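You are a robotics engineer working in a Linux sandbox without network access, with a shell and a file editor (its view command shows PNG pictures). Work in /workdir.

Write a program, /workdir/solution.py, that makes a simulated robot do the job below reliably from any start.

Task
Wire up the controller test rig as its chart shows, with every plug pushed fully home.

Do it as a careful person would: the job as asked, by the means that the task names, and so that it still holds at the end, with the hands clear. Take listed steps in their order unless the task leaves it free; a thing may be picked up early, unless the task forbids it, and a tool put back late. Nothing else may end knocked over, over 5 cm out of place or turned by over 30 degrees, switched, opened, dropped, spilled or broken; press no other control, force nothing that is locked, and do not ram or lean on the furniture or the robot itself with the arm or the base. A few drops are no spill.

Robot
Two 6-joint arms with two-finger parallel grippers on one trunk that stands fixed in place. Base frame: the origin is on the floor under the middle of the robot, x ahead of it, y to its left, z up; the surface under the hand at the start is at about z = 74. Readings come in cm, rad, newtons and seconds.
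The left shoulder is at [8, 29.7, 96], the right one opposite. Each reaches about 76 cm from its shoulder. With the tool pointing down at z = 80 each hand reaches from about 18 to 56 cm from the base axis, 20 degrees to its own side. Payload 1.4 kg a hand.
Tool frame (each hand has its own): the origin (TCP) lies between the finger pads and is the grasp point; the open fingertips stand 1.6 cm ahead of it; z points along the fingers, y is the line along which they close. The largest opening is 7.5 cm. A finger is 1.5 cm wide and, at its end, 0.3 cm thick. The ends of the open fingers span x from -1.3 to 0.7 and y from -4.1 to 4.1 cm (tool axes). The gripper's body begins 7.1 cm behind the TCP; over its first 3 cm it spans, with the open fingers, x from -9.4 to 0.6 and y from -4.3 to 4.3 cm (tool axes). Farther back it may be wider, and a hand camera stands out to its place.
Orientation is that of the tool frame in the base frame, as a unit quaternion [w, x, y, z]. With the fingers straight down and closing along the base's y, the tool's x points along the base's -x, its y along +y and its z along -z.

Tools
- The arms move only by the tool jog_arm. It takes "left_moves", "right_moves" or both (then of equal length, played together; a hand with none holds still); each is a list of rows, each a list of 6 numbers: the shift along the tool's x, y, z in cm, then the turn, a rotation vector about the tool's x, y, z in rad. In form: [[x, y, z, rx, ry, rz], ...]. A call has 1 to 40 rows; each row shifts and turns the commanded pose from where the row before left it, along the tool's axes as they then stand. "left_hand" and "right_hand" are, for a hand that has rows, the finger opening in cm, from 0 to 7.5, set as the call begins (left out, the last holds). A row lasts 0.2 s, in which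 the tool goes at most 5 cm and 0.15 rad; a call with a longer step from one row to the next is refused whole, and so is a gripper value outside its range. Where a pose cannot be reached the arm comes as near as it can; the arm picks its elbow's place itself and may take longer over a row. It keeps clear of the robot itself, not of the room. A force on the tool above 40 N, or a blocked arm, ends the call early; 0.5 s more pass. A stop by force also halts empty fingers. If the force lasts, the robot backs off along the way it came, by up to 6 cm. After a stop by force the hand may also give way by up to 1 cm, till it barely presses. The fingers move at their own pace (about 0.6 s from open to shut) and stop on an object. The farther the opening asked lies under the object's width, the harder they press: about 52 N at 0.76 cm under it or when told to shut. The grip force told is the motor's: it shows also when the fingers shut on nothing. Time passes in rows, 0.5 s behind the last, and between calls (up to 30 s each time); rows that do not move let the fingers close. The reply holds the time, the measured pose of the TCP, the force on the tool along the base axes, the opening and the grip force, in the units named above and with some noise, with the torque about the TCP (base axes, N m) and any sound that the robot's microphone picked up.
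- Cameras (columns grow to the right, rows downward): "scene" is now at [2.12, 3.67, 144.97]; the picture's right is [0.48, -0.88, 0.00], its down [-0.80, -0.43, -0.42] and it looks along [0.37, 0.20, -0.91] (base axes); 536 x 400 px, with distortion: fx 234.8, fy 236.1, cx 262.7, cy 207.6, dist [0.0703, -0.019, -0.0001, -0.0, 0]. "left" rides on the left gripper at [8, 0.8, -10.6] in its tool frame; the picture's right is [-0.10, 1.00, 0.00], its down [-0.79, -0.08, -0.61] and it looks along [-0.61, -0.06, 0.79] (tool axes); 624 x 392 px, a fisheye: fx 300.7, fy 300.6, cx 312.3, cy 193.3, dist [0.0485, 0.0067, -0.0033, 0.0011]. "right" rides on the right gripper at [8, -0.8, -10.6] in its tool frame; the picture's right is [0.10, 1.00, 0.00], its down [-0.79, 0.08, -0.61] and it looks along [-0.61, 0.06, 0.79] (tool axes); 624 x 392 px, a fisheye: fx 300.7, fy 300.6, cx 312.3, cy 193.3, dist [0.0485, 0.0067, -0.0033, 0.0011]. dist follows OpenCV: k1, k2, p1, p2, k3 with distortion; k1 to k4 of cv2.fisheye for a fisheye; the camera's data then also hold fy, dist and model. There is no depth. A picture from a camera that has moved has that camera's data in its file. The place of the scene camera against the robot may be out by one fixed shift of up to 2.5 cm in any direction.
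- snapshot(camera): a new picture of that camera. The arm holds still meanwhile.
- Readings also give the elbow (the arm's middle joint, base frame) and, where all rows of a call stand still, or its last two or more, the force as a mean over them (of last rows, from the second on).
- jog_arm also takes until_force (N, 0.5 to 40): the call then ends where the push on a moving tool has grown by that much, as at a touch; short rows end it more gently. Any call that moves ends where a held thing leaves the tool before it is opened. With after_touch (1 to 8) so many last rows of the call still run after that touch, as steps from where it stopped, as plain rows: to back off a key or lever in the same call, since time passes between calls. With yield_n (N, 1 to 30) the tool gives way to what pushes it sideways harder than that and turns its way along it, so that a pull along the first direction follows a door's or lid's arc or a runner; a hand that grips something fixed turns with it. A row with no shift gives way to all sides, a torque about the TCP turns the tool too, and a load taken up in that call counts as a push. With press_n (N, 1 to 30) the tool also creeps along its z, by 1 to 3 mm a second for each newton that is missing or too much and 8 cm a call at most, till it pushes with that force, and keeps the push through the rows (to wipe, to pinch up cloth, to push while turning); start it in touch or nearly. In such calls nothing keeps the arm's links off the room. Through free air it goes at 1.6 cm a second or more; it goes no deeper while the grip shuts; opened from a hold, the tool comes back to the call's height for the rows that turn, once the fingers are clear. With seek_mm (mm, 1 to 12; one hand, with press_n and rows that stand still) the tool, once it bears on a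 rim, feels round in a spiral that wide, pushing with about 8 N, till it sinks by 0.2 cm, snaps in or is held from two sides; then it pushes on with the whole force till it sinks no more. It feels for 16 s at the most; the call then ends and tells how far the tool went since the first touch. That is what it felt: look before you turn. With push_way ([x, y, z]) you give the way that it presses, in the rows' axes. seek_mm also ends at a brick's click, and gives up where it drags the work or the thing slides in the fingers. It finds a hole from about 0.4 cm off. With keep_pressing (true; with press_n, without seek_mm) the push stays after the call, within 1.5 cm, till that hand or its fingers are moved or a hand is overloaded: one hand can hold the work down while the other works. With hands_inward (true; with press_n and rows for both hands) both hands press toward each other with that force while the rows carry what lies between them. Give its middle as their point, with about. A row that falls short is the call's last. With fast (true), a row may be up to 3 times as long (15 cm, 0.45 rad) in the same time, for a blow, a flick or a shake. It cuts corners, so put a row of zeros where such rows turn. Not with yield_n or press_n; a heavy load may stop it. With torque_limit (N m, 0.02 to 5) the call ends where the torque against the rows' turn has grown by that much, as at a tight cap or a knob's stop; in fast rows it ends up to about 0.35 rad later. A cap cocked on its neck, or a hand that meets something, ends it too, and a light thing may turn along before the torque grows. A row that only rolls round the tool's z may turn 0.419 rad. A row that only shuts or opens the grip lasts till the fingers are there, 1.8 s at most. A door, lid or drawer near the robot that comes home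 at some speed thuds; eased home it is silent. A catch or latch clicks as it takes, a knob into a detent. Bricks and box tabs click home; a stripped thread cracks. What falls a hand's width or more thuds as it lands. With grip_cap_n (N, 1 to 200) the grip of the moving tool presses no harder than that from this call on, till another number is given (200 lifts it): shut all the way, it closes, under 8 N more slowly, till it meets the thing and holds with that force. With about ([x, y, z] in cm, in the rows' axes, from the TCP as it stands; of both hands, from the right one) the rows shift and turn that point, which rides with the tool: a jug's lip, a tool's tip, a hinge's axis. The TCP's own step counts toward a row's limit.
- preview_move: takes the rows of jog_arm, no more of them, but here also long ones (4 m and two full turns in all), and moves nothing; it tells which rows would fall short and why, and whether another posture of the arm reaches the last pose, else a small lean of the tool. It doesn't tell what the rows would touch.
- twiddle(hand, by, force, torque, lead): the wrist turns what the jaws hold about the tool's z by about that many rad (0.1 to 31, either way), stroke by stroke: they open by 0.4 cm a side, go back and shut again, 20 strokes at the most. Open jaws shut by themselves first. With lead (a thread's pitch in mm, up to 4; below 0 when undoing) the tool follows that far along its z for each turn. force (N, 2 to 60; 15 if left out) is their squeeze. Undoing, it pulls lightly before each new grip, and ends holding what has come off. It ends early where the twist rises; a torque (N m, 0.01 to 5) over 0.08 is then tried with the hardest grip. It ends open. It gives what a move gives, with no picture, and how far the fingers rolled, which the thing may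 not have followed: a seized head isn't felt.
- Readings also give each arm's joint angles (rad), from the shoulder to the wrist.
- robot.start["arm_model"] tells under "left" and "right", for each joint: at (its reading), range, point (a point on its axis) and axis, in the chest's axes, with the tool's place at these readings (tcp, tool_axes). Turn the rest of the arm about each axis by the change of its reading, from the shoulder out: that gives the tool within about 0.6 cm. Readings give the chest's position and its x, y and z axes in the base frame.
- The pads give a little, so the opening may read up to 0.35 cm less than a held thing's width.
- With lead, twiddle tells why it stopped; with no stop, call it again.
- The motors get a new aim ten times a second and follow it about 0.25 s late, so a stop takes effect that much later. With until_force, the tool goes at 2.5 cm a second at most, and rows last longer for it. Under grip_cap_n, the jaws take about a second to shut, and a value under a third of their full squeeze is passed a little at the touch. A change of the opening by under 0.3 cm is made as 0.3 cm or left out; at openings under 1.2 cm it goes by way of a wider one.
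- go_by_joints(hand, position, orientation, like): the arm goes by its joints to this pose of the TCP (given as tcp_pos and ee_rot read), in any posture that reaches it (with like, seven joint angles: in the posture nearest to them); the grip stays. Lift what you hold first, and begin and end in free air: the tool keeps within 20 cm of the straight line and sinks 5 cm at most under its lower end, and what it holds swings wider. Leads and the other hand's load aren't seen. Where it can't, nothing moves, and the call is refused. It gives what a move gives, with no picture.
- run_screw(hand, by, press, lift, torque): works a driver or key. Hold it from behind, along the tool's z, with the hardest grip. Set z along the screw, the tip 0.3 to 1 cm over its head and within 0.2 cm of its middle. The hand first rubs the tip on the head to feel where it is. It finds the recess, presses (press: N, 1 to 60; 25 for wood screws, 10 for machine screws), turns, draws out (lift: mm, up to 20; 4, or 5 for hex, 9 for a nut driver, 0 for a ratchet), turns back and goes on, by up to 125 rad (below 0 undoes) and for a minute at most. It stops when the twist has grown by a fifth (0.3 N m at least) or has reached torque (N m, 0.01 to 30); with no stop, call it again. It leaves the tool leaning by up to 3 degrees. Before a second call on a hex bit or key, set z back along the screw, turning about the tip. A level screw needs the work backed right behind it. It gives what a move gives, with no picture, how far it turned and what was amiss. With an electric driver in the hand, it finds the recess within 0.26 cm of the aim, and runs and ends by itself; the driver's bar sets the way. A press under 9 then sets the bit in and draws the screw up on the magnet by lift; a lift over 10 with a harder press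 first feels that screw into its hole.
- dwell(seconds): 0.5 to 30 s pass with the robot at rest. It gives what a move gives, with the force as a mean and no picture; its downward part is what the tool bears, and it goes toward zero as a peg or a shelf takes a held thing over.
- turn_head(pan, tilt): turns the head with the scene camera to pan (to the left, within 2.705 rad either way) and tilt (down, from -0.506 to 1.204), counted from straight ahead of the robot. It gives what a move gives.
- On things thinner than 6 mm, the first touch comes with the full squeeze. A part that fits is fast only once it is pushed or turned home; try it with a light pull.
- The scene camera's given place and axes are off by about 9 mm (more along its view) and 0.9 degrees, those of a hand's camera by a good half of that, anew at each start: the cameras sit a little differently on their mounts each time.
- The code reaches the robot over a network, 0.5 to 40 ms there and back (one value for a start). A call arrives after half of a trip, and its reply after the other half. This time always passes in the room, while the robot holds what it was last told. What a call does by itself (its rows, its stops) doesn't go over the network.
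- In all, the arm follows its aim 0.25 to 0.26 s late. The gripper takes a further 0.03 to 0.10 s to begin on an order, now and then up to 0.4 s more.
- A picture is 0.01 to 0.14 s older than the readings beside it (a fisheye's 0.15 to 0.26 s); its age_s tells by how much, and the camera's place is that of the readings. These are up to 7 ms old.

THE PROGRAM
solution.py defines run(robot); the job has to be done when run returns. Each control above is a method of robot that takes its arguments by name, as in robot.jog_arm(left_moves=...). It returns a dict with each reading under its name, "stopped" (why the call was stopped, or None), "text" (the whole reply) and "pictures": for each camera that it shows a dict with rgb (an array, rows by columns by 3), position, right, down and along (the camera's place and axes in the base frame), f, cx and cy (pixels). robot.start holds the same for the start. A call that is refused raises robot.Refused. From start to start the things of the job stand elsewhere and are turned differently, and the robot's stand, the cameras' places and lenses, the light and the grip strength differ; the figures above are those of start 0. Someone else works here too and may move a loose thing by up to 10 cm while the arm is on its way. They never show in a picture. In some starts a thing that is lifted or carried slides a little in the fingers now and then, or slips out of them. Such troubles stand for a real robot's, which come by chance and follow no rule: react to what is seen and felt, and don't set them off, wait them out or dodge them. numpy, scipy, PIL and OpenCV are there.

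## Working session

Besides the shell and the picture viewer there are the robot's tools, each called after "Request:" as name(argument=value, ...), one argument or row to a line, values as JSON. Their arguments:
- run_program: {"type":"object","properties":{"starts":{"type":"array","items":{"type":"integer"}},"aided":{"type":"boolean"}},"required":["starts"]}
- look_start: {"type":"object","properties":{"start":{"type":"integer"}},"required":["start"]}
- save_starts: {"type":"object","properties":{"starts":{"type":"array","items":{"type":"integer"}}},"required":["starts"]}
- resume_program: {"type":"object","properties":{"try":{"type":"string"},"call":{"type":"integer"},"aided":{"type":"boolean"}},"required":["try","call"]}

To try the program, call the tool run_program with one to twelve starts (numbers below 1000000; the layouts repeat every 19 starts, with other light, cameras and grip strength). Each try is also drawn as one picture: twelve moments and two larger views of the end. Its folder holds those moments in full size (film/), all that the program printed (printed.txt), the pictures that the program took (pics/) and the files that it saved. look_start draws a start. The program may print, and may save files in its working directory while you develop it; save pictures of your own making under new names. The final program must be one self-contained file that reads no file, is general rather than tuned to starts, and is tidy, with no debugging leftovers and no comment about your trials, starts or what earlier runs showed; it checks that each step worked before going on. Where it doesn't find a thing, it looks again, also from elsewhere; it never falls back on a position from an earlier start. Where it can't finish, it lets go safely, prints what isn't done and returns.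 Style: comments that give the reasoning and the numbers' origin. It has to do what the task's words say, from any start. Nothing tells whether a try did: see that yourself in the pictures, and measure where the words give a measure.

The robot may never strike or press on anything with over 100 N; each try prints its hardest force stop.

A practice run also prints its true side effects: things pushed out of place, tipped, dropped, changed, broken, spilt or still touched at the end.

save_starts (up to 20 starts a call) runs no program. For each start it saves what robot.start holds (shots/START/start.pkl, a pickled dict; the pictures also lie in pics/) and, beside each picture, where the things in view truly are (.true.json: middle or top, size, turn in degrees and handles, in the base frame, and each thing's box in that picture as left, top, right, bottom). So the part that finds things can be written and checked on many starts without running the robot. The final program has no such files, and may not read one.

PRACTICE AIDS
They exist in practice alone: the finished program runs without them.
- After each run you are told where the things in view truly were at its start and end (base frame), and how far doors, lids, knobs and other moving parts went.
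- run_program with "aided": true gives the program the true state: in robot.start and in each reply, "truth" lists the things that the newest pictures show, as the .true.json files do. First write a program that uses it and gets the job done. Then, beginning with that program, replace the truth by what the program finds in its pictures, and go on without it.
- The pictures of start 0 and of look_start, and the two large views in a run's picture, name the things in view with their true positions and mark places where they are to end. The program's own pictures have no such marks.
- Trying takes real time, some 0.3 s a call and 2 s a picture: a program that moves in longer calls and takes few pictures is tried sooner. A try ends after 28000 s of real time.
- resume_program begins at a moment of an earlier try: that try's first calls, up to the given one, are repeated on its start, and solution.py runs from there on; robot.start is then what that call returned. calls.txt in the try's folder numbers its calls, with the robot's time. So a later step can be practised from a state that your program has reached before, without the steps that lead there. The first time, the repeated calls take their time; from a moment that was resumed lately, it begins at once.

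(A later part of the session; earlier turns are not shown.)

Request:
run_program(
  starts=[0,3,4,5,7,16],
)

```text
start 0: the program ran to its end; ended at 1088 s after 746 calls; force stops 0; side effects: none; picture: runs/020_start0/film.png
truly, at the start (base frame, cm): green lead middle [26.4, 31.9, 74.2]; green audio plug middle [35.7, 39.6, 74.5], turned -73.0 degrees; green audio plug middle [38.4, 30.9, 74.5], turned -73.0 degrees; yellow lead middle [25.4, 20.8, 74.3]; yellow slim data plug middle [35.7, 26.3, 74.5], turned -83.0 degrees; yellow wide data plug middle [36.6, 17.3, 74.5], turned -87.0 degrees; red lead middle [30.4, 18.5, 74.2]; red barrel plug middle [41.8, 21.7, 74.6], turned -97.0 degrees; red barrel plug middle [40.6, 12.6, 74.6], turned -96.0 degrees; blue lead middle [23.6, -4.8, 74.2]; blue video plug middle [34.5, -0.3, 74.6], turned -91.0 degrees; blue video plug middle [34.4, -9.5, 74.6], turned -91.0 degrees; door lever middle [8.9, 52.2, 102.1], turned to -0.0 degrees (shut 0.0, open 40.0); stick module carton middle [37.0, -28.6, 75.0], turned -90.0 degrees; battery carton middle [46.0, -28.6, 74.9], turned -90.0 degrees; spares box left side middle [29.0, -37.2, 74.1], turned to 0.0 degrees (shut 90.0, open 0.0)
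truly, at the end (base frame, cm): green lead middle [36.4, 30.8, 75.6]; green audio plug middle [47.1, 38.0, 77.2], turned -90.0 degrees; green audio plug middle [47.1, 23.7, 77.2], turned -90.0 degrees; yellow lead middle [36.7, 23.1, 75.5]; yellow slim data plug middle [46.7, 31.7, 77.2], turned -90.0 degrees; yellow wide data plug middle [46.8, 14.5, 77.2], turned -90.0 degrees; red lead middle [38.6, 6.1, 75.9]; red barrel plug middle [46.8, -2.0, 77.2], turned -93.0 degrees; red barrel plug middle [46.9, 9.9, 77.2], turned -89.0 degrees; blue lead middle [36.5, -2.6, 75.5]; blue video plug middle [46.8, 5.3, 77.2], turned -89.0 degrees; blue video plug middle [46.8, -10.5, 77.2], turned -92.0 degrees; stick module carton middle [37.0, -28.6, 75.0], turned -90.0 degrees; battery carton middle [46.0, -28.6, 74.9], turned -90.0 degrees; door lever middle [8.9, 52.2, 102.1], turned to -0.0 degrees (shut 0.0, open 40.0); spares box left back ear middle [37.3, -37.2, 74.1], turned to 0.0 degrees (shut 90.0, open 0.0)
truly, parts that move: door lever turns from 0 (shut) to 40 (open) degrees: -0 at the start, -0 to -0 on the way, -0 at the end; spares box left side turns from 90 (shut) to 0 (open) degrees: 0 at the start, 0 to 0 on the way, 0 at the end; spares box left back ear turns from 90 (shut) to 0 (open) degrees: 0 at the start, 0 to 0 on the way, 0 at the end; spares box left lid wing turns from 90 (shut) to 0 (open) degrees: 0 at the start, 0 to 0 on the way, 0 at the end
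red lead: with this grip the hand would meet the rig
yellow lead: the plug is no longer where it was seen
red lead: with this grip the hand would meet the rig
blue lead: the plug is no longer where it was seen
blue lead: the plug is no longer where it was seen
All plugs are home.

start 3: the program ran to its end; ended at 608 s after 415 calls; force stops 0; side effects: none; picture: runs/020_start3/film.png
truly, at the start (base frame, cm): green lead middle [30.4, 39.5, 74.2]; green audio plug middle [41.0, 45.1, 74.5], turned -85.0 degrees; green audio plug middle [41.9, 36.0, 74.5], turned -85.0 degrees; yellow lead middle [26.2, 18.5, 74.2]; yellow slim data plug middle [35.3, 25.8, 74.5], turned -75.0 degrees; yellow wide data plug middle [37.9, 17.0, 74.5], turned -75.0 degrees; red lead middle [31.0, 4.9, 74.2]; red barrel plug middle [41.7, 9.2, 74.6], turned -88.0 degrees; red barrel plug middle [42.0, 0.0, 74.6], turned -88.0 degrees; blue lead middle [28.3, -11.1, 74.2]; blue video plug middle [35.0, -1.4, 74.6], turned -58.0 degrees; blue video plug middle [39.9, -9.2, 74.6], turned -58.0 degrees; door lever middle [8.9, 52.2, 102.1], turned to -0.0 degrees (shut 0.0, open 40.0); stick module carton middle [37.0, -28.6, 75.0], turned -90.0 degrees; battery carton middle [46.0, -28.6, 74.9], turned -90.0 degrees; spares box left side middle [29.0, -37.2, 74.1], turned to 0.0 degrees (shut 90.0, open 0.0)
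truly, at the end (base frame, cm): green lead middle [36.4, 30.9, 75.7]; green audio plug middle [47.1, 38.0, 77.2], turned -90.0 degrees; green audio plug middle [47.1, 23.7, 77.2], turned -90.0 degrees; yellow lead middle [36.6, 22.9, 75.5]; yellow slim data plug middle [46.7, 31.6, 77.2], turned -87.0 degrees; yellow wide data plug middle [46.8, 14.5, 77.2], turned -90.0 degrees; red lead middle [36.2, 4.2, 75.5]; red barrel plug middle [46.9, 9.9, 77.2], turned -90.0 degrees; red barrel plug middle [46.9, -2.1, 77.2], turned -91.0 degrees; blue lead middle [36.4, -2.5, 75.7]; blue video plug middle [46.8, 5.3, 77.2], turned -89.0 degrees; blue video plug middle [46.8, -10.5, 77.2], turned -90.0 degrees; stick module carton middle [37.0, -28.6, 75.0], turned -90.0 degrees; battery carton middle [46.0, -28.6, 74.9], turned -90.0 degrees; door lever middle [8.9, 52.2, 102.1], turned to -0.0 degrees (shut 0.0, open 40.0); spares box left back ear middle [37.3, -37.2, 74.1], turned to 0.0 degrees (shut 90.0, open 0.0)
truly, parts that move: door lever turns from 0 (shut) to 40 (open) degrees: -0 at the start, -0 to -0 on the way, -0 at the end; spares box left side turns from 90 (shut) to 0 (open) degrees: 0 at the start, 0 to 0 on the way, 0 at the end; spares box left back ear turns from 90 (shut) to 0 (open) degrees: 0 at the start, 0 to 0 on the way, 0 at the end; spares box left lid wing turns from 90 (shut) to 0 (open) degrees: 0 at the start, 0 to 0 on the way, 0 at the end
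All plugs are home.

start 4: the program ran to its end; ended at 674 s after 454 calls; force stops 0; side effects: none; picture: runs/020_start4/film.png
truly, at the start (base frame, cm): green lead middle [31.5, 30.4, 74.2]; green audio plug middle [37.9, 40.6, 74.5], turned -54.0 degrees; green audio plug middle [43.2, 33.1, 74.5], turned -55.0 degrees; yellow lead middle [37.2, 18.3, 74.2]; yellow slim data plug middle [46.4, 25.5, 74.5], turned -76.0 degrees; yellow wide data plug middle [48.8, 16.6, 74.5], turned -75.0 degrees; red lead middle [31.1, 13.6, 74.4]; red barrel plug middle [39.7, 20.8, 74.6], turned -75.0 degrees; red barrel plug middle [43.3, 12.6, 74.6], turned -75.0 degrees; blue lead middle [34.8, -2.6, 74.2]; blue video plug middle [43.3, 5.5, 74.6], turned -69.0 degrees; blue video plug middle [46.6, -3.1, 74.6], turned -69.0 degrees; door lever middle [13.9, 62.2, 102.1], turned to -0.0 degrees (shut 0.0, open 40.0); stick module carton middle [42.0, -18.6, 75.0], turned -90.0 degrees; spares box left front ear middle [25.5, -27.2, 74.1], turned to -0.0 degrees (shut 90.0, open 0.0); spares box left side middle [34.0, -27.2, 74.1], turned to 0.0 degrees (shut 90.0, open 0.0)
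truly, at the end (base frame, cm): green lead middle [41.4, 40.8, 75.6]; green audio plug middle [52.1, 48.0, 77.2], turned -90.0 degrees; green audio plug middle [52.1, 33.7, 77.2], turned -90.0 degrees; yellow lead middle [41.7, 33.0, 75.5]; yellow slim data plug middle [51.7, 41.7, 77.2], turned -89.0 degrees; yellow wide data plug middle [51.8, 24.5, 77.1], turned -91.0 degrees; red lead middle [41.2, 13.5, 75.5]; red barrel plug middle [51.9, 19.9, 77.1], turned -91.0 degrees; red barrel plug middle [51.9, 7.9, 77.2], turned -90.0 degrees; blue lead middle [41.5, 7.5, 75.7]; blue video plug middle [51.8, 15.3, 77.2], turned -90.0 degrees; blue video plug middle [51.8, -0.5, 77.2], turned -91.0 degrees; stick module carton middle [42.0, -18.6, 75.0], turned -90.0 degrees; battery carton middle [51.0, -18.6, 74.9], turned -90.0 degrees; spares box left back ear middle [42.3, -27.2, 74.1], turned to 0.0 degrees (shut 90.0, open 0.0); spares box left side middle [34.0, -27.2, 74.1], turned to 0.0 degrees (shut 90.0, open 0.0)
truly, parts that move: door lever turns from 0 (shut) to 40 (open) degrees: -0 at the start, -0 to -0 on the way, -0 at the end; spares box left front ear turns from 90 (shut) to 0 (open) degrees: -0 at the start, -0 to -0 on the way, -0 at the end; spares box left side turns from 90 (shut) to 0 (open) degrees: 0 at the start, 0 to 0 on the way, 0 at the end; spares box left back ear turns from 90 (shut) to 0 (open) degrees: 0 at the start, 0 to 0 on the way, 0 at the end; spares box left lid wing turns from 90 (shut) to 0 (open) degrees: 0 at the start, 0 to 0 on the way, 0 at the end
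All plugs are home.

start 5: the program ran to its end; ended at 626 s after 427 calls; force stops 0; side effects: none; picture: runs/020_start5/film.png
truly, at the start (base frame, cm): green lead middle [25.0, 31.9, 74.2]; green audio plug middle [36.9, 33.9, 74.5], turned -104.0 degrees; green audio plug middle [34.4, 23.8, 74.5], turned -107.0 degrees; yellow lead middle [26.7, 20.9, 74.3]; yellow slim data plug middle [35.7, 29.3, 74.5], turned -66.0 degrees; yellow wide data plug middle [38.2, 19.7, 74.5], turned -74.0 degrees; red lead middle [30.7, 9.1, 74.2]; red barrel plug middle [40.7, 15.4, 74.6], turned -80.0 degrees; red barrel plug middle [42.2, 6.4, 74.6], turned -80.0 degrees; blue lead middle [30.3, -2.0, 74.2]; blue video plug middle [41.9, 0.3, 74.6], turned -102.0 degrees; blue video plug middle [40.0, -8.7, 74.6], turned -102.0 degrees; spares box left side middle [29.0, -37.2, 74.1], turned to 0.0 degrees (shut 90.0, open 0.0); spares box left back ear middle [37.3, -37.2, 74.1], turned to 0.0 degrees (shut 90.0, open 0.0); stick module carton middle [37.0, -28.6, 75.0], turned -90.0 degrees; spares box left front ear middle [20.5, -37.2, 74.1], turned to -0.0 degrees (shut 90.0, open 0.0)
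truly, at the end (base frame, cm): green lead middle [36.4, 30.8, 75.6]; green audio plug middle [47.1, 38.0, 77.2], turned -90.0 degrees; green audio plug middle [47.1, 23.7, 77.2], turned -89.0 degrees; yellow lead middle [36.6, 23.0, 75.6]; yellow slim data plug middle [46.7, 31.7, 77.2], turned -89.0 degrees; yellow wide data plug middle [46.8, 14.5, 77.2], turned -91.0 degrees; red lead middle [35.3, 8.1, 74.6]; red barrel plug middle [46.8, 9.9, 77.1], turned -90.0 degrees; red barrel plug middle [43.8, 9.3, 74.6], turned -55.0 degrees; blue lead middle [36.5, -2.7, 75.5]; blue video plug middle [46.8, 5.3, 77.2], turned -88.0 degrees; blue video plug middle [46.8, -10.5, 77.2], turned -91.0 degrees; door lever middle [8.9, 52.2, 102.1], turned to -0.0 degrees (shut 0.0, open 40.0); stick module carton middle [37.0, -28.6, 75.0], turned -90.0 degrees; battery carton middle [46.0, -28.6, 74.9], turned -90.0 degrees; spares box left side middle [29.0, -37.2, 74.1], turned to 0.0 degrees (shut 90.0, open 0.0)
truly, parts that move: spares box left side turns from 90 (shut) to 0 (open) degrees: 0 at the start, 0 to 0 on the way, 0 at the end; spares box left back ear turns from 90 (shut) to 0 (open) degrees: 0 at the start, 0 to 0 on the way, 0 at the end; spares box left front ear turns from 90 (shut) to 0 (open) degrees: -0 at the start, -0 to -0 on the way, -0 at the end; door lever turns from 0 (shut) to 40 (open) degrees: -0 at the start, -0 to -0 on the way, -0 at the end; spares box left lid wing turns from 90 (shut) to 0 (open) degrees: 0 at the start, 0 to 0 on the way, 0 at the end
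red lead: the plug is no longer where it was seen
Not done: no plug is home in 12 V

start 7: the program ran to its end; ended at 663 s after 459 calls; force stops 1, the hardest at 40 N; side effects: none; picture: runs/020_start7/film.png
truly, at the start (base frame, cm): green lead middle [24.9, 29.1, 74.2]; green audio plug middle [36.7, 26.4, 74.5], turned -125.0 degrees; green audio plug middle [31.4, 18.9, 74.5], turned -125.0 degrees; yellow lead middle [29.1, 10.0, 74.3]; yellow slim data plug middle [40.7, 11.8, 74.5], turned -104.0 degrees; yellow wide data plug middle [38.4, 2.8, 74.5], turned -103.0 degrees; red lead middle [29.0, 1.1, 74.2]; red barrel plug middle [39.0, 7.4, 74.6], turned -83.0 degrees; red barrel plug middle [40.5, -1.7, 74.6], turned -81.0 degrees; blue lead middle [25.9, -12.3, 74.2]; blue video plug middle [37.6, -10.9, 74.6], turned -106.0 degrees; blue video plug middle [35.1, -19.7, 74.6], turned -106.0 degrees; spares box left side middle [29.0, -42.2, 74.1], turned to 0.0 degrees (shut 90.0, open 0.0); spares box left back ear middle [37.3, -42.2, 74.1], turned to 0.0 degrees (shut 90.0, open 0.0); spares box left front ear middle [20.5, -42.2, 74.1], turned to -0.0 degrees (shut 90.0, open 0.0); stick module carton middle [37.0, -33.6, 75.0], turned -90.0 degrees
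truly, at the end (base frame, cm): green lead middle [36.4, 25.8, 75.6]; green audio plug middle [47.1, 33.0, 77.2], turned -90.0 degrees; green audio plug middle [47.1, 18.7, 77.2], turned -90.0 degrees; yellow lead middle [37.7, 15.9, 76.5]; yellow slim data plug middle [46.7, 26.7, 77.2], turned -89.0 degrees; yellow wide data plug middle [44.9, 0.9, 75.0], turned -144.0 degrees; red lead middle [36.2, -1.1, 75.5]; red barrel plug middle [46.9, 4.9, 77.2], turned -90.0 degrees; red barrel plug middle [46.9, -7.1, 77.2], turned -90.0 degrees; blue lead middle [36.5, -7.6, 75.7]; blue video plug middle [46.8, 0.2, 77.2], turned -90.0 degrees; blue video plug middle [46.8, -15.5, 77.2], turned -90.0 degrees; door lever middle [8.9, 47.2, 102.1], turned to -0.0 degrees (shut 0.0, open 40.0); stick module carton middle [37.0, -33.6, 75.0], turned -90.0 degrees; battery carton middle [46.0, -33.6, 74.9], turned -90.0 degrees; spares box left side middle [29.0, -42.2, 74.1], turned to 0.0 degrees (shut 90.0, open 0.0)
truly, parts that move: spares box left side turns from 90 (shut) to 0 (open) degrees: 0 at the start, 0 to 0 on the way, 0 at the end; spares box left back ear turns from 90 (shut) to 0 (open) degrees: 0 at the start, 0 to 0 on the way, 0 at the end; spares box left front ear turns from 90 (shut) to 0 (open) degrees: -0 at the start, -0 to -0 on the way, -0 at the end; door lever turns from 0 (shut) to 40 (open) degrees: -0 at the start, -0 to -0 on the way, -0 at the end; spares box left lid wing turns from 90 (shut) to 0 (open) degrees: 0 at the start, 0 to 0 on the way, 0 at the end
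red lead: with this grip the hand would meet the rig
Not done: no plug is home in PAD 2

start 16: the program ran to its end; ended at 1169 s after 800 calls; force stops 0; side effects: none; picture: runs/020_start16/film.png
truly, at the start (base frame, cm): green lead middle [30.3, 41.5, 74.2]; green audio plug middle [42.1, 39.6, 74.5], turned -122.0 degrees; green audio plug middle [37.3, 31.8, 74.5], turned -122.0 degrees; yellow lead middle [26.7, 16.5, 74.3]; yellow slim data plug middle [34.5, 25.2, 74.5], turned -65.0 degrees; yellow wide data plug middle [38.5, 16.9, 74.5], turned -64.0 degrees; red lead middle [26.6, 10.3, 74.3]; red barrel plug middle [38.2, 11.5, 74.6], turned -109.0 degrees; red barrel plug middle [35.8, 2.6, 74.6], turned -107.0 degrees; blue lead middle [27.5, -14.5, 74.2]; blue video plug middle [35.7, -6.1, 74.6], turned -67.0 degrees; blue video plug middle [39.3, -14.6, 74.6], turned -67.0 degrees; door lever middle [8.9, 52.2, 102.1], turned to -0.0 degrees (shut 0.0, open 40.0); stick module carton middle [37.0, -28.6, 75.0], turned -90.0 degrees; battery carton middle [46.0, -28.6, 74.9], turned -90.0 degrees; spares box left side middle [29.0, -37.2, 74.1], turned to 0.0 degrees (shut 90.0, open 0.0)
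truly, at the end (base frame, cm): green lead middle [36.4, 30.9, 75.6]; green audio plug middle [47.1, 38.0, 77.2], turned -90.0 degrees; green audio plug middle [47.1, 23.7, 77.2], turned -90.0 degrees; yellow lead middle [36.6, 22.7, 75.8]; yellow slim data plug middle [46.6, 31.5, 77.2], turned -83.0 degrees; yellow wide data plug middle [46.8, 14.5, 77.2], turned -90.0 degrees; red lead middle [36.2, 4.3, 75.4]; red barrel plug middle [46.8, 10.0, 77.1], turned -93.0 degrees; red barrel plug middle [46.9, -2.1, 77.2], turned -90.0 degrees; blue lead middle [36.5, -2.6, 75.6]; blue video plug middle [46.8, 5.3, 77.2], turned -90.0 degrees; blue video plug middle [46.8, -10.5, 77.2], turned -90.0 degrees; stick module carton middle [37.0, -28.6, 75.0], turned -90.0 degrees; battery carton middle [46.0, -28.6, 74.9], turned -90.0 degrees; door lever middle [8.9, 52.2, 102.1], turned to -0.0 degrees (shut 0.0, open 40.0); spares box left back ear middle [37.3, -37.2, 74.1], turned to 0.0 degrees (shut 90.0, open 0.0)
truly, parts that move: door lever turns from 0 (shut) to 40 (open) degrees: -0 at the start, -0 to -0 on the way, -0 at the end; spares box left side turns from 90 (shut) to 0 (open) degrees: 0 at the start, 0 to 0 on the way, 0 at the end; spares box left back ear turns from 90 (shut) to 0 (open) degrees: 0 at the start, 0 to 0 on the way, 0 at the end; spares box left lid wing turns from 90 (shut) to 0 (open) degrees: 0 at the start, 0 to 0 on the way, 0 at the end
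red lead: the fingers did not shut on the plug alone
red lead: the fingers did not shut on the plug alone
red lead: the fingers did not shut on the plug alone
red lead: the fingers did not shut on the plug alone
red lead: the fingers did not shut on the plug alone
red lead: the fingers did not shut on the plug alone
All plugs are home.
```

```bash
cd /workdir && ls && ls runs | tail -20 && wc -l src/*.py && cat build.sh brief.sh tops.sh
```

```text
ba.pkl
ba.py
ba2.pkl
base0.py
brief.sh
build.sh
cam.py
dbg.py
ed.py
exp.py
exp_head.py
fitmarks.py
last.sh
lib.py
mont.py
ortho.npy
ortho.py
pics
plugba.py
runs
shots
sil.py
solution.py
src
src_015
start0
sub.py
t.py
t1.py
t10.py
t11.py
t12.py
t2.py
t3.py
t4.py
t5.py
t6.py
t7.py
t8.py
t9.py
t_find.py
t_fing.py
t_loc.py
t_search.py
tops.sh
v
013_start8
014_start3
014_start8
015_start0
015_start3
015_start5
015_start8
016_start0
017_start0
017_start1
017_start2
017_start3
018_start3
019_start3
020_start0
020_start16
020_start3
020_start4
020_start5
020_start7
  294 src/p1_view.py
  243 src/p2_shape.py
  263 src/p3_arm.py
  192 src/p4_room.py
  489 src/p5_job.py
 1481 total
#!/bin/bash
cd /workdir
if [ "$1" = final ]; then cat src/p*.py | grep -v '#DBG' > solution.py; else cat src/p*.py dbg.py $1 > solution.py; fi
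python -c "import ast;ast.parse(open('/workdir/solution.py').read())" && wc -l solution.py
#!/bin/bash
# brief.sh RUNPREFIX [tags]
for d in /workdir/runs/$1*; do echo "== $(basename $d)"; grep -E " (${2:-CHOSEN|RESULT|MISS|jog|TROUBLE}) " $d/log.txt | grep -vE " jog [0-9]+ [^ ]+  snap" | sed -e 's/the force on the tool //' -e 's/(the readings are from after the stop)//' -e 's/; the commanded pose is now the measured one//' | cut -c1-${W:-150}; done
#!/bin/bash
# tops.sh RUN i j k ... : selected top views, 3 per row
python - "$@" <<'PY'
import cv2,sys,numpy as np,glob
ims=[]
for a in sys.argv[1:]:
    if 'start' in a: top=cv2.imread(glob.glob('/workdir/runs/%s/tops.png'%a)[0]);continue
    i=int(a);ims.append(top[i//3*306:i//3*306+280,i%3*666:i%3*666+666].copy());cv2.putText(ims[-1],a,(3,275),0,.6,(0,255,255),1)
ims+=[ims[0]*0]*(-len(ims)%3)
cv2.imwrite('/workdir/v/a.png',np.vstack([np.hstack(ims[i:i+3]) for i in range(0,len(ims),3)]))
PY
```

```bash
cd /workdir && cat src/p1_view.py src/p2_shape.py
```

```text
import contextlib
import copy
import functools

import cv2
import numpy as np
from scipy.ndimage import gaussian_filter1d, map_coordinates
from scipy.optimize import least_squares
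from scipy.spatial import ConvexHull
from scipy.spatial.transform import Rotation


# ---------------------------------------------------------------- geometry

def turn(vector):
    return Rotation.from_rotvec(vector).as_matrix()


def pose(position=(0, 0, 0), axes=np.eye(3)):
    matrix = np.eye(4)
    matrix[:3, :3], matrix[:3, 3] = axes, position
    return matrix


def place(matrix, points):
    return np.asarray(points, float) @ matrix[:3, :3].T + matrix[:3, 3]


def nudged(matrix, step):
    """The pose shifted by step[:3] and turned about its own origin by step[3:]."""
    return pose(matrix[:3, 3] + step[:3], turn(step[3:]) @ matrix[:3, :3])


def difference(target, origin):
    """The step that nudges origin onto target."""
    spin = Rotation.from_matrix(target[:3, :3] @ origin[:3, :3].T).as_rotvec()
    return np.r_[target[:3, 3] - origin[:3, 3], spin]


def heading(yaw):
    return turn([0, 0, yaw])


def yaw_of(matrix):
    return np.arctan2(matrix[1, 0], matrix[0, 0])


def hand_axes(lean, yaw=0.0):
    """Fingers down, then leant forward (degrees) and swung about the vertical (rad)."""
    return heading(yaw) @ turn([0, -np.radians(lean), 0]) @ np.diag([-1.0, 1.0, -1.0])


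inverse = np.linalg.inv
COLOURS = ("green", "yellow", "red", "blue")


class Picture:
    """A camera's picture with its lens; pose is where the camera is taken to be.

    mat is the colour in which this camera shows the grey mat: its cast, which is taken out.
    """

    def __init__(self, data, mat=(110, 110, 110)):
        self.level = float(np.mean(mat))
        self.rgb = np.ascontiguousarray(data["rgb"] * (self.level / np.array(mat)), np.float32)
        self.grey = cv2.cvtColor(self.rgb, cv2.COLOR_RGB2GRAY)
        axes = np.array([data["right"], data["down"], data["along"]], float).T
        self.read = pose(data["position"], Rotation.from_matrix(axes).as_matrix())
        self.pose = self.read.copy()
        self.focal = np.array([data["f"], data.get("fy", data["f"])])
        self.centre = np.array([data["cx"], data["cy"]])
        self.dist = np.r_[data.get("dist", []), np.zeros(5)]
        self.fisheye = data.get("model") == "fisheye"

    def pixels(self, points, camera=None):
        camera = self.pose if camera is None else camera
        q = (np.asarray(points, float) - camera[:3, 3]) @ camera[:3, :3]
        k = self.dist
        if self.fisheye:
            r = np.hypot(q[..., 0], q[..., 1]) + 1e-9
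            t = np.arctan2(r, q[..., 2])
            gain = t * np.polyval([k[3], k[2], k[1], k[0], 1], t * t) / r
        else:
            depth = np.maximum(q[..., 2], 1e-3)
            r2 = np.minimum((q[..., 0] ** 2 + q[..., 1] ** 2) / depth ** 2, 3.0)
            gain = np.polyval([k[4], k[1], k[0], 1], r2) / depth
        return q[..., :2] * gain[..., None] * self.focal + self.centre

    def tint(self, colour):
        """How strongly each pixel shows a lead's colour; grey things give about 0."""
        r, g, b = np.moveaxis(self.rgb, -1, 0)
        return {"green": g - np.maximum(r, b), "yellow": np.minimum(r, g) - b,
                "red": r - np.maximum(g, b), "blue": b - np.maximum(r, g)}[colour]

    def leads(self):
        """For each colour, how surely (0..1) a pixel belongs to that lead, in light or shade.

        Against the brightness, greys have a tint under 0.1 and the leads one over 0.3,
        or 0.17 where a plug's top mirrors the room.
        """
        brightness = self.rgb.max(2) + .15 * self.level
        return {colour: np.clip((self.tint(colour) / brightness - .1) / .2, 0, 1) for colour in COLOURS}

    def holds(self, uv, margin=2):
        size = np.array(self.grey.shape[::-1]) - 1
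        return np.all((uv > margin) & (uv < size - margin), axis=-1)

    def sample(self, image, points, camera=None):
        uv = self.pixels(points, camera).astype(np.float32)
        return cv2.remap(image, uv[..., 0], uv[..., 1], cv2.INTER_CUBIC)


# ---------------------------------------------------------------- the rig's front
# The four devices stand in a row with their fronts in one plane. The rig frame
# has its origin in the mouth of PAD 2, x into the devices, y to the left, z up.
# The sizes (cm) are those of the equipment, taken from rectified close-ups;
# where the rig stands is found anew in every picture.

MAT = -3.2
# left edge, right edge, top edge, grey value
FRONTS = [(29.85, 12.35, 2.75, 45), (11.8, -11.8, 2.9, 140),
          (-12.65, -20.5, 6.3, 60), (-21.2, -32.9, 2.7, 42)]
# y, and the width and height of the mouth (equal: it is round)
SOCKETS = {"HEADSET": (23.5, .42, .42), "DATA": (17.2, .92, .34),
           "AUDIO": (9.2, .42, .42), "PAD 1": (4.6, 1.29, .54), "PAD 2": (0.0, 1.29, .54),
           "POWER": (-4.6, .62, .62), "VIDEO": (-9.2, 1.49, .54),
           "12 V": (-16.56, .62, .62), "IN": (-24.95, 1.49, .54)}
# text, y, z, width, height
LABELS = [("HEADSET", 23.47, 1.81, 4.10, .61), ("DATA", 17.18, 1.82, 2.78, .80),
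          ("DOCK", 21.16, -1.85, 3.81, .96), ("AUDIO", 9.22, 1.82, 3.45, .78),
          ("PAD", 5.15, 1.81, 2.41, .87), ("PAD", .55, 1.81, 2.41, .87),
          ("2", -1.39, 1.82, .66, .87), ("POWER", -4.57, 1.81, 3.50, .66),
          ("VIDEO", -9.14, 1.82, 3.50, .79), ("SUPPLY", -16.58, 3.31, 4.62, .87),
          ("12", -15.95, 1.83, 1.35, .97), ("V", -17.49, 1.81, .87, 1.02),
          ("IN", -24.92, 1.82, 1.23, 1.05), ("MONITOR", -27.12, -1.85, 4.95, .80)]
DISPLAY = (-16.58, 4.99, 5.99, 1.56)
RES = 20            # px per cm of the drawing: what a hand camera resolves from 15 cm
TOP_LEFT = (36.0, 11.0)
PLANE_Y, PLANE_Z = np.meshgrid(TOP_LEFT[0] - np.arange(76 * RES) / RES,
                               TOP_LEFT[1] - np.arange(19 * RES) / RES)
PLANE = np.stack([np.zeros_like(PLANE_Y), PLANE_Y, PLANE_Z], axis=-1)


def lettering(word):
    """The ink (0..1) of a word in bold capitals, cut to its outline."""
    ink = np.zeros((160, 110 * len(word) + 60), np.uint8)
    cv2.putText(ink, word, (20, 120), cv2.FONT_HERSHEY_SIMPLEX, 4, 255, 16, cv2.LINE_AA)
    left, top, width, height = cv2.boundingRect(ink)
    return ink[top:top + height, left:left + width].astype(np.float32) / 255


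def draw_front():
    """A grey drawing of the fronts, and the boxes (y, z, width, height) of its landmarks."""
    def cover(y, z, width, height):
        dy, dz = abs(PLANE_Y - y) - width / 2, abs(PLANE_Z - z) - height / 2
        outside = np.hypot(PLANE_Y - y, PLANE_Z - z) - width / 2 if width == height else np.maximum(dy, dz)
        return np.clip(0.5 - outside * RES, 0, 1)

    def paint(share, grey):
        drawing[:] += share * (grey - drawing)

    drawing = np.full(PLANE_Y.shape, 90, np.float32)
    marks = []
    for left, right, top, grey in FRONTS:
        paint(cover((left + right) / 2, (top + MAT) / 2, left - right, top - MAT), grey)
    light = drawing > 100
    for y, width, height in SOCKETS.values():
        paint(cover(y, 0, width + .16, height + .16), 110)
        paint(cover(y, 0, width, height), 28)
        marks.append((y, 0, width + .7, height + .7))
    for text, y, z, width, height in LABELS:
        ink = cv2.GaussianBlur(np.pad(lettering(text), 10), (0, 0), 2)
        rows, columns = np.array(ink.shape) - 20
        u = (y - PLANE_Y) / width * columns + columns / 2 + 9.5
        v = (z - PLANE_Z) / height * rows + rows / 2 + 9.5
        paint(cv2.remap(ink, u.astype(np.float32), v.astype(np.float32), cv2.INTER_LINEAR),
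              np.where(light, 28, 170))
        marks.append((y, z, width + .4, height + .5))
    paint(cover(*DISPLAY), 18)
    y, z, width, height = DISPLAY
    marks += [(y + side * (width / 2 - .3), z, 1.4, height + .5) for side in (1, -1)]
    return drawing, marks


def window(box, grow=0):
    """The part of the drawing that a box covers, grown by some pixels."""
    y, z, width, height = box
    u, v = round((TOP_LEFT[0] - y) * RES), round((TOP_LEFT[1] - z) * RES)
    du, dv = round(width * RES / 2) + grow, round(height * RES / 2) + grow
    return slice(v - dv, v + dv + 1), slice(u - du, u + du + 1)


DRAWING, MARKS = draw_front()


def summit(before, at, after):
    """Where a parabola through three neighbouring values peaks."""
    return (before - after) / (2 * np.minimum(before - 2 * at + after, -1e-9))


def match_marks(picture, reach):
    """For each landmark in view: its correlation at all shifts up to reach (px)."""
    maps = {}
    for box in MARKS:
        if picture.holds(picture.pixels(PLANE[window(box)][[0, -1], [0, -1]])).all():
            # The drawing is blurred as much as the camera's 0.8 px blur this spot of the front.
            uv = picture.pixels([0, *box[:2]] + np.diag([0, 1.0, 1.0]))
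            blur = np.clip(.8 * RES / np.linalg.norm(uv[1:] - uv[0], axis=1), .7, 6)
            drawn = cv2.GaussianBlur(DRAWING[window(box, 12)], (0, 0), blur[0], sigmaY=blur[1])[12:-12, 12:-12]
            seen = picture.sample(picture.grey, PLANE[window(box, reach)])
            maps[box] = cv2.matchTemplate(seen, drawn, cv2.TM_CCOEFF_NORMED)
    return maps


def peak_shift(scores):
    """The best shift (y, z in cm) in a correlation map and its score, 0 if on the rim."""
    v, u = np.unravel_index(scores.argmax(), scores.shape)
    reach = len(scores) // 2
    if max(abs(u - reach), abs(v - reach)) == reach:
        return np.zeros(2), 0.0
    shift = reach - np.array([u + summit(*scores[v, u - 1:u + 2]), v + summit(*scores[v - 1:v + 2, u])])
    return shift / RES, scores[v, u]


def locate(picture, slack):
    """Refine picture.pose from the landmarks on the fronts; returns how many agree.

    slack is how far (cm, rad) the given pose may be out.
    """
    prior = picture.pose.copy()
    weights = 1 / np.repeat(slack, 3)
    # All landmarks vote for one shift first, since alike sockets repeat every 4.6 cm.
    maps = match_marks(picture, int(min(4, 3 * slack[0] + 90 * slack[1]) * RES))
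    if len(maps) < 3:
        return 0
    votes = sum(np.maximum(cv2.dilate(m, np.ones((7, 7))), 0) ** 3 for m in maps.values())
    picture.pose[1:3, 3] -= peak_shift(cv2.GaussianBlur(votes, (0, 0), 2))[0]
    step = difference(picture.pose, prior)
    for reach, least, spread in ((20, .7, 1.5), (14, .65, 1.0), (7, .65, .3), (4, .7, .15)):
        points, seen, trust = [], [], []
        for box, scores in match_marks(picture, reach).items():
            shift, score = peak_shift(scores)
            if score > least:
                points.append([0, box[0], box[1]])
                seen.append(picture.pixels(np.r_[0, box[:2] + shift]))
                # A half hidden landmark correlates worse and its peak is less sure.
                trust.append(min(1.0, .1 / (1 - score + 1e-6)))
        if len(points) < 3:
            picture.pose = prior
            return 0
        trust = np.array(trust)[:, None] / spread

        def misses(x):
            return picture.pixels(points, nudged(prior, x)) - seen

        for _ in range(3):
            soft = trust / np.sqrt(1 + ((misses(step) * trust) ** 2).sum(1, keepdims=True) / 4)
            step = least_squares(lambda x: np.r_[(misses(x) * soft).ravel(), x * weights], step, method="lm").x
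        picture.pose = nudged(prior, step)
    return int((np.linalg.norm(misses(step), axis=1) < .6).sum())


def search_front(picture):
    """Locate a picture with no idea where the rig stands; returns how many landmarks agree.

    The tester's white front with its five sockets is looked for on upright planes
    at all distances, a little turned and tilted, since the wrist may be out by 6 degrees.
    """
    coarse = 5
    box = window((0, .4, 22.6, 4.4))
    template = cv2.GaussianBlur(DRAWING, (0, 0), 4)[box][::RES // coarse, ::RES // coarse]
    y, z = np.meshgrid(np.arange(50, -50, -1 / coarse), np.arange(9, -9, -1 / coarse))
    plane = np.stack([0 * y, y, z], axis=-1)
    # A faint checker keeps blank areas, whose correlation is 0 / 0, from winning.
    checker = (np.indices(y.shape).sum(0) % 2 * 4).astype(np.float32)
    eye = picture.read[:3, 3]
    trials = []
    for distance in np.geomspace(18, 50, 24):
        for yaw in np.radians([-16, -8, 0, 8, 16]):
            for roll in np.radians([-5, -2.5, 0, 2.5, 5]):
                frame = pose([*eye[:2], 77], heading(yaw) @ turn([roll, 0, 0])) @ pose([distance, 0, 0])
                seen = picture.sample(picture.grey, plane, inverse(frame) @ picture.read)
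                seen = cv2.GaussianBlur(seen, (0, 0), .8) + checker
                scores = cv2.matchTemplate(seen, template, cv2.TM_CCOEFF_NORMED)
                _, score, _, (u, v) = cv2.minMaxLoc(scores)
                trials.append((score, frame @ pose(plane[v, u] - PLANE[box][0, 0])))
    results = []
    for _, frame in sorted(trials, key=lambda trial: -trial[0])[:6]:
        picture.pose = inverse(frame) @ picture.read
        locate(picture, (5.0, .15))
        results.append((locate(picture, (5.0, .15)), picture.pose))
    count, picture.pose = max(results, key=lambda result: result[0])
    return count


# ---------------------------------------------------------------- outlines

def section(x, width, height, radius):
    """Points round a rounded rectangle that stands across the x axis."""
    quarter = np.arange(24) // 6
    angle = (quarter + np.arange(24) % 6 / 5) * np.pi / 2
    y = np.where(quarter % 3 == 0, 1, -1) * (width / 2 - radius) + radius * np.cos(angle)
    z = np.where(quarter < 2, 1, -1) * (height / 2 - radius) + radius * np.sin(angle)
    return np.stack([np.full(24, x), y, z], axis=1)


def cone(x0, radius0, x1, radius1):
    return np.vstack([section(x, 2 * r, 2 * r, r) for x, r in ((x0, radius0), (x1, radius1))])


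class Kind:
    """A kind of plug. Its frame: x along it, the origin on the shoulder behind the metal tip."""

    def __init__(self, colour, width, height, length, tip, relief=1.02):
        self.colour, self.width, self.height, self.length, self.tip = colour, width, height, length, tip
        radius = width / 2 if width == height else .23
        body = np.vstack([section(x, width, height, radius) for x in (0, -length)])
        end = -length - relief
        # Body and strain relief are measured; the cord hides the relief's end.
        self.parts = [body, cone(-length, .41, end, .27)]
        self.covers = [cone(end + .1, .3, end - 1, .3)]

    def fit(self, picture, prior, slack, reaches, solids=()):
        """Fit this plug's outline; only edges with none of its colour beyond them count."""
        ground = np.clip(1.25 - 4 * cv2.blur(picture.leads[self.colour], (2, 2)), 0, 1)
        return fit_outline(picture, picture.tint(self.colour), ground,
                           (self.parts, self.covers, solids), prior, slack, reaches)


KINDS = {"audio": Kind("green", 1.05, 1.05, 2.7, 1.5, relief=1.22),
         "slim": Kind("yellow", 1.35, 1.0, 2.75, .7), "wide": Kind("yellow", 1.66, 1.11, 2.76, 1.0),
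         "barrel": Kind("red", 1.17, 1.17, 2.7, 1.1), "video": Kind("blue", 2.07, 1.22, 2.76, 1.0)}


def outline(picture, where, parts, covers, solids=()):
    """Points along the silhouette of convex parts: on the thing, in the picture, and their normals.

    Points are left out where a cover lies before or behind them, or a solid before them.
    """
    hulls = []
    for vertices in parts + covers:
        uv = picture.pixels(place(where, vertices))
        order = cv2.convexHull(uv.astype(np.float32), returnPoints=False)[:, 0]
        along = np.roll(uv[order], -1, 0) - uv[order]
        length = np.linalg.norm(along, axis=1) + 1e-9
        hulls.append((vertices[order], uv[order], along[:, ::-1] * [1, -1] / length[:, None], length))
    found = []
    for k, (vertices, uv, normals, length) in enumerate(hulls[:len(parts)]):
        run = np.r_[0, np.cumsum(length)]
        marks = np.arange(.5, run[-1], max(1.0, run[-1] / 120))
        edge = np.searchsorted(run, marks) - 1
        share = ((marks - run[edge]) / length[edge])[:, None]
        points = vertices[edge] * (1 - share) + np.roll(vertices, -1, 0)[edge] * share
        at = picture.pixels(place(where, points))
        free = picture.holds(at, 4)
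        for _, corners, sides, _ in hulls[:k] + hulls[k + 1:]:
            free &= (((at + normals[edge])[:, None] - corners) * sides).sum(2).max(1) > 1.5
        rays = np.linspace(place(where, points), picture.pose[:3, 3], 80)[1:25]
        for solid in solids:
            faces = ConvexHull(solid).equations
            free &= (rays @ faces[:, :3].T + faces[:, 3]).max(2).min(0) > 0
        found.append((points[free], at[free], normals[edge][free]))
    return [np.concatenate(column) for column in zip(*found)]


def find_edges(field, ground, at, normals, reach):
    """How far along each normal the field drops most toward the ground, and by how much."""
    offsets = np.arange(-reach - 3, reach + 3.01, .25)
    uv = at[:, None] + normals[:, None] * offsets[:, None]
    profile, beyond = (map_coordinates(image, [uv[..., 1], uv[..., 0]], order=1, mode="nearest")
                       for image in (field, ground))
    slope = -gaussian_filter1d(profile, 3.2, axis=1, order=1, mode="nearest")
    peaks = (slope[:, 12:-12] > slope[:, 11:-13]) & (slope[:, 12:-12] >= slope[:, 13:-11])
    drops = (profile[:, 3:-21] - profile[:, 21:-3]) * beyond[:, 24:] * peaks
    row, i = np.arange(len(at)), drops.argmax(1) + 12
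    fine = np.clip(summit(slope[row, i - 1], slope[row, i], slope[row, i + 1]), -1, 1)
    return offsets[i] + .25 * fine, drops.max(1)


def fit_outline(picture, field, ground, shape, prior, slack, reaches):
    """Move a shape from prior till its silhouette lies on the edges of the field.

    slack says how far (cm, rad; in the shape's own axes) prior may be out: six
    numbers, or a matrix whose columns are such steps. Returns the pose and the
    share of the silhouette that has an edge within 0.8 px.
    """
    basis = np.diag(slack) if np.ndim(slack) == 1 else slack
    state, share = np.zeros(6), 0.0

    def moved(x):
        step = basis @ x
        return prior @ pose(step[:3], turn(step[3:]))

    for reach in reaches:
        points, at, normals = outline(picture, moved(state), *shape)
        if len(points) < 15:
            return prior, 0.0
        offset, drop = find_edges(field, ground, at, normals, reach)
        good = drop > max(.09 * picture.level, .15 * np.percentile(drop, 80))
        if good.sum() < 10:
            return prior, 0.0

        def misses(x):
            return (((picture.pixels(place(moved(x), points)) - at) * normals).sum(1) - offset)[good]

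        for _ in range(3):
            miss = misses(state)
            slopes = np.stack([(misses(state + 1e-3 * e) - miss) / 1e-3 for e in np.eye(6)], axis=1)
            # Neighbouring edge points share their errors, so each counts as if 1 px unsure.
            weight = 1 / (1 + (miss / (.08 * reach ** 2 + .25)) ** 2)
            normal = slopes.T @ (slopes * weight[:, None]) + np.eye(6)
            state = state - np.linalg.solve(normal, slopes.T @ (weight * miss) + state)
        share = (abs(misses(state)) < .8).sum() / len(points)
    return moved(state), share


# The corner of the fingertips that is lowest when the hand leans forward (tool frame).
CORNER = np.array([.55, 0, 1.6])


def finger_parts(opening):
    """The last 2.6 cm of both wedge-shaped fingers in the tool frame, and their roots."""
    def level(side, z, near, far, thick_near, thick_far):
        return [(x, side * (opening / 2 + y), z)
                for x, y in ((near, 0), (far, 0), (near, thick_near), (far, thick_far))]

    tips = [level(s, 1.6, .55, -.58, .28, .28) + level(s, -1, .55, -2.66, .74, .6) for s in (1, -1)]
    roots = [level(s, -.9, .7, -2.66, .85, .7) + level(s, -4, .7, -6, 3, 3) for s in (1, -1)]
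    return list(np.array(tips)), list(np.array(roots))


def find_mount(pictures, mount, opening):
    """Where the camera really sits on the hand, from the open fingertips in its pictures.

    The fingers stay put from picture to picture, so in the brightest of all they
    stand dark against a light ground. Returns the mount and how well it fits.
    """
    picture = copy.copy(pictures[0])
    picture.pose = mount
    dark = -np.max([p.rgb.max(2) for p in pictures], axis=0)
    fingers = finger_parts(opening)
    points, _, normals = outline(picture, pose(), *fingers)
    shifts = np.mgrid[-1.6:1.7:.16, -1.3:1.4:.16, -1.6:1.7:.32].reshape(3, -1).T
    at = picture.pixels(points[::3] + shifts[:, None])
    soft = cv2.GaussianBlur(dark, (0, 0), 1.5)
    inner, outer = (map_coordinates(soft, (at + side * normals[::3]).T[::-1], order=1, mode="nearest")
                    for side in (-3, 3))
    start = shifts[np.clip(inner - outer, -60, 60).sum(0).argmax()]
    tool, share = fit_outline(picture, dark, np.ones_like(dark), fingers, pose(start),
                              [1, 1, 1, .005, .005, .005], (8, 5, 3, 2, 1.5))
    return inverse(tool) @ mount, share


# ---------------------------------------------------------------- plugs on the mat

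TOP_RES = 8         # px per cm of the view from above
TOP_X, TOP_Y = np.meshgrid(-np.arange(34 * TOP_RES) / TOP_RES,
                           40 - np.arange(80 * TOP_RES) / TOP_RES, indexing="ij")
ABOVE = np.stack([TOP_X, TOP_Y, np.full(TOP_X.shape, MAT + .5)], axis=-1)


def plug_stencil(kind, yaw):
    """Weights that add up to 1 on a plug with its cord and clear mat around it."""
    ahead, left = -np.mgrid[-4 * TOP_RES:4 * TOP_RES + 1, -4 * TOP_RES:4 * TOP_RES + 1] / TOP_RES
    along = ahead * np.cos(yaw) + left * np.sin(yaw)
    across = abs(left * np.cos(yaw) - ahead * np.sin(yaw))
    body = (abs(along) < 1.3) & (across < kind.width / 2 - .05)
    cord = (along < -1.6) & (along > -3.2) & (across < .2)
    sides = (abs(along) < 1.3) & (abs(across - kind.width / 2 - .6) < .3)
    ahead = (abs(along - 2.4) < .6) & (across < kind.width / 2)
    behind = (abs(along + 2.6) < .6) & (abs(across - .85) < .3)
    return sum(weight * area / area.sum() for weight, area in
               ((.8, body), (.2, cord), (-.35, sides), (-.25, ahead), (-.2, behind))).astype(np.float32)


def fit_lying(picture, kind, guess, reaches):
    """Fit a plug that lies on the mat; its height and tilt have little freedom."""
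    prior = pose([*guess[:2, 3], MAT + kind.height / 2], heading(yaw_of(guess)))
    return kind.fit(picture, prior, [.7, .7, .02, .01, .015, .3], reaches)


def find_plugs(picture, colour):
    """The plugs of one colour on the mat, as (fit, name of kind, pose), best first."""
    shown = picture.sample(picture.leads[colour], ABOVE)
    names = [name for name, kind in KINDS.items() if kind.colour == colour]
    yaws = np.radians(np.arange(-180, 180, 12))
    scores = np.array([cv2.filter2D(shown, -1, plug_stencil(KINDS[names[0]], yaw),
                                    borderType=cv2.BORDER_CONSTANT) for yaw in yaws])
    best = scores.max(0)
    found = []
    for _ in range(5):
        v, u = np.unravel_index(best.argmax(), best.shape)
        if best[v, u] < .5:
            break
        middle, yaw = ABOVE[v, u], yaws[scores[:, v, u].argmax()]
        best[np.linalg.norm(ABOVE - middle, axis=-1) < 1.6] = 0
        fits = []
        for name in names:
            for way in (yaw, yaw + np.pi):
                guess = pose(middle, heading(way)) @ pose([1.35, 0, 0])
                where, share = fit_lying(picture, KINDS[name], guess, (5, 3, 2, 1.5))
                fits.append((share - .1 * (way != yaw), name, where))
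        found.append(max(fits, key=lambda fit: fit[0]))
    plugs = []
    for fit in sorted(found, key=lambda fit: -fit[0]):
        # A strain relief can pass for a small plug that faces backward, inside the real one.
        if fit[0] > .45 and all(axis_gap(fit[2], other[2]) > .8 for other in plugs):
            plugs.append(fit)
    return plugs


def axis_gap(first, second):
    """The least distance between two plugs' axes, from shoulder to strain relief."""
    axis = np.linspace([0, 0, 0], [-3.7, 0, 0], 12)
    return np.linalg.norm(place(first, axis)[:, None] - place(second, axis), axis=2).min()


def fit_plugged(picture, kind, socket):
    """Fit a plug that sits in a socket, at whatever depth it shows best."""
    fits = [kind.fit(picture, pose([x, SOCKETS[socket][0], 0]), [.4, .06, .02, .01, .01, .04], (4, 3, 2, 1.5))
            for x in (0, -.5, -1)]
    return max(fits, key=lambda fit: fit[1])


def fit_near(picture, kind, where, slack, opening, reaches):
    """Fit a plug near or between the fingers, at the distance that a view from above gave.

    One camera can't tell a shift along its line of sight. A leant hand's camera grazes
    the mat, so 1 mm of error in its height would make 3 mm in distance; the plug's
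    height is left free instead. slack is for: sideways, upward, roll, pitch, yaw.
    """
    rise = np.cross(place(inverse(where), picture.pose[:3, 3]), [0, 1, 0]) * [.3, 0, 1]
    basis = np.diag([0, *slack])
    basis[:3, 2] = slack[1] * rise / np.linalg.norm(rise)
    fingers = [place(picture.tool, part) for part in finger_parts(opening)[0]]
    return kind.fit(picture, where, basis, reaches, fingers)
```

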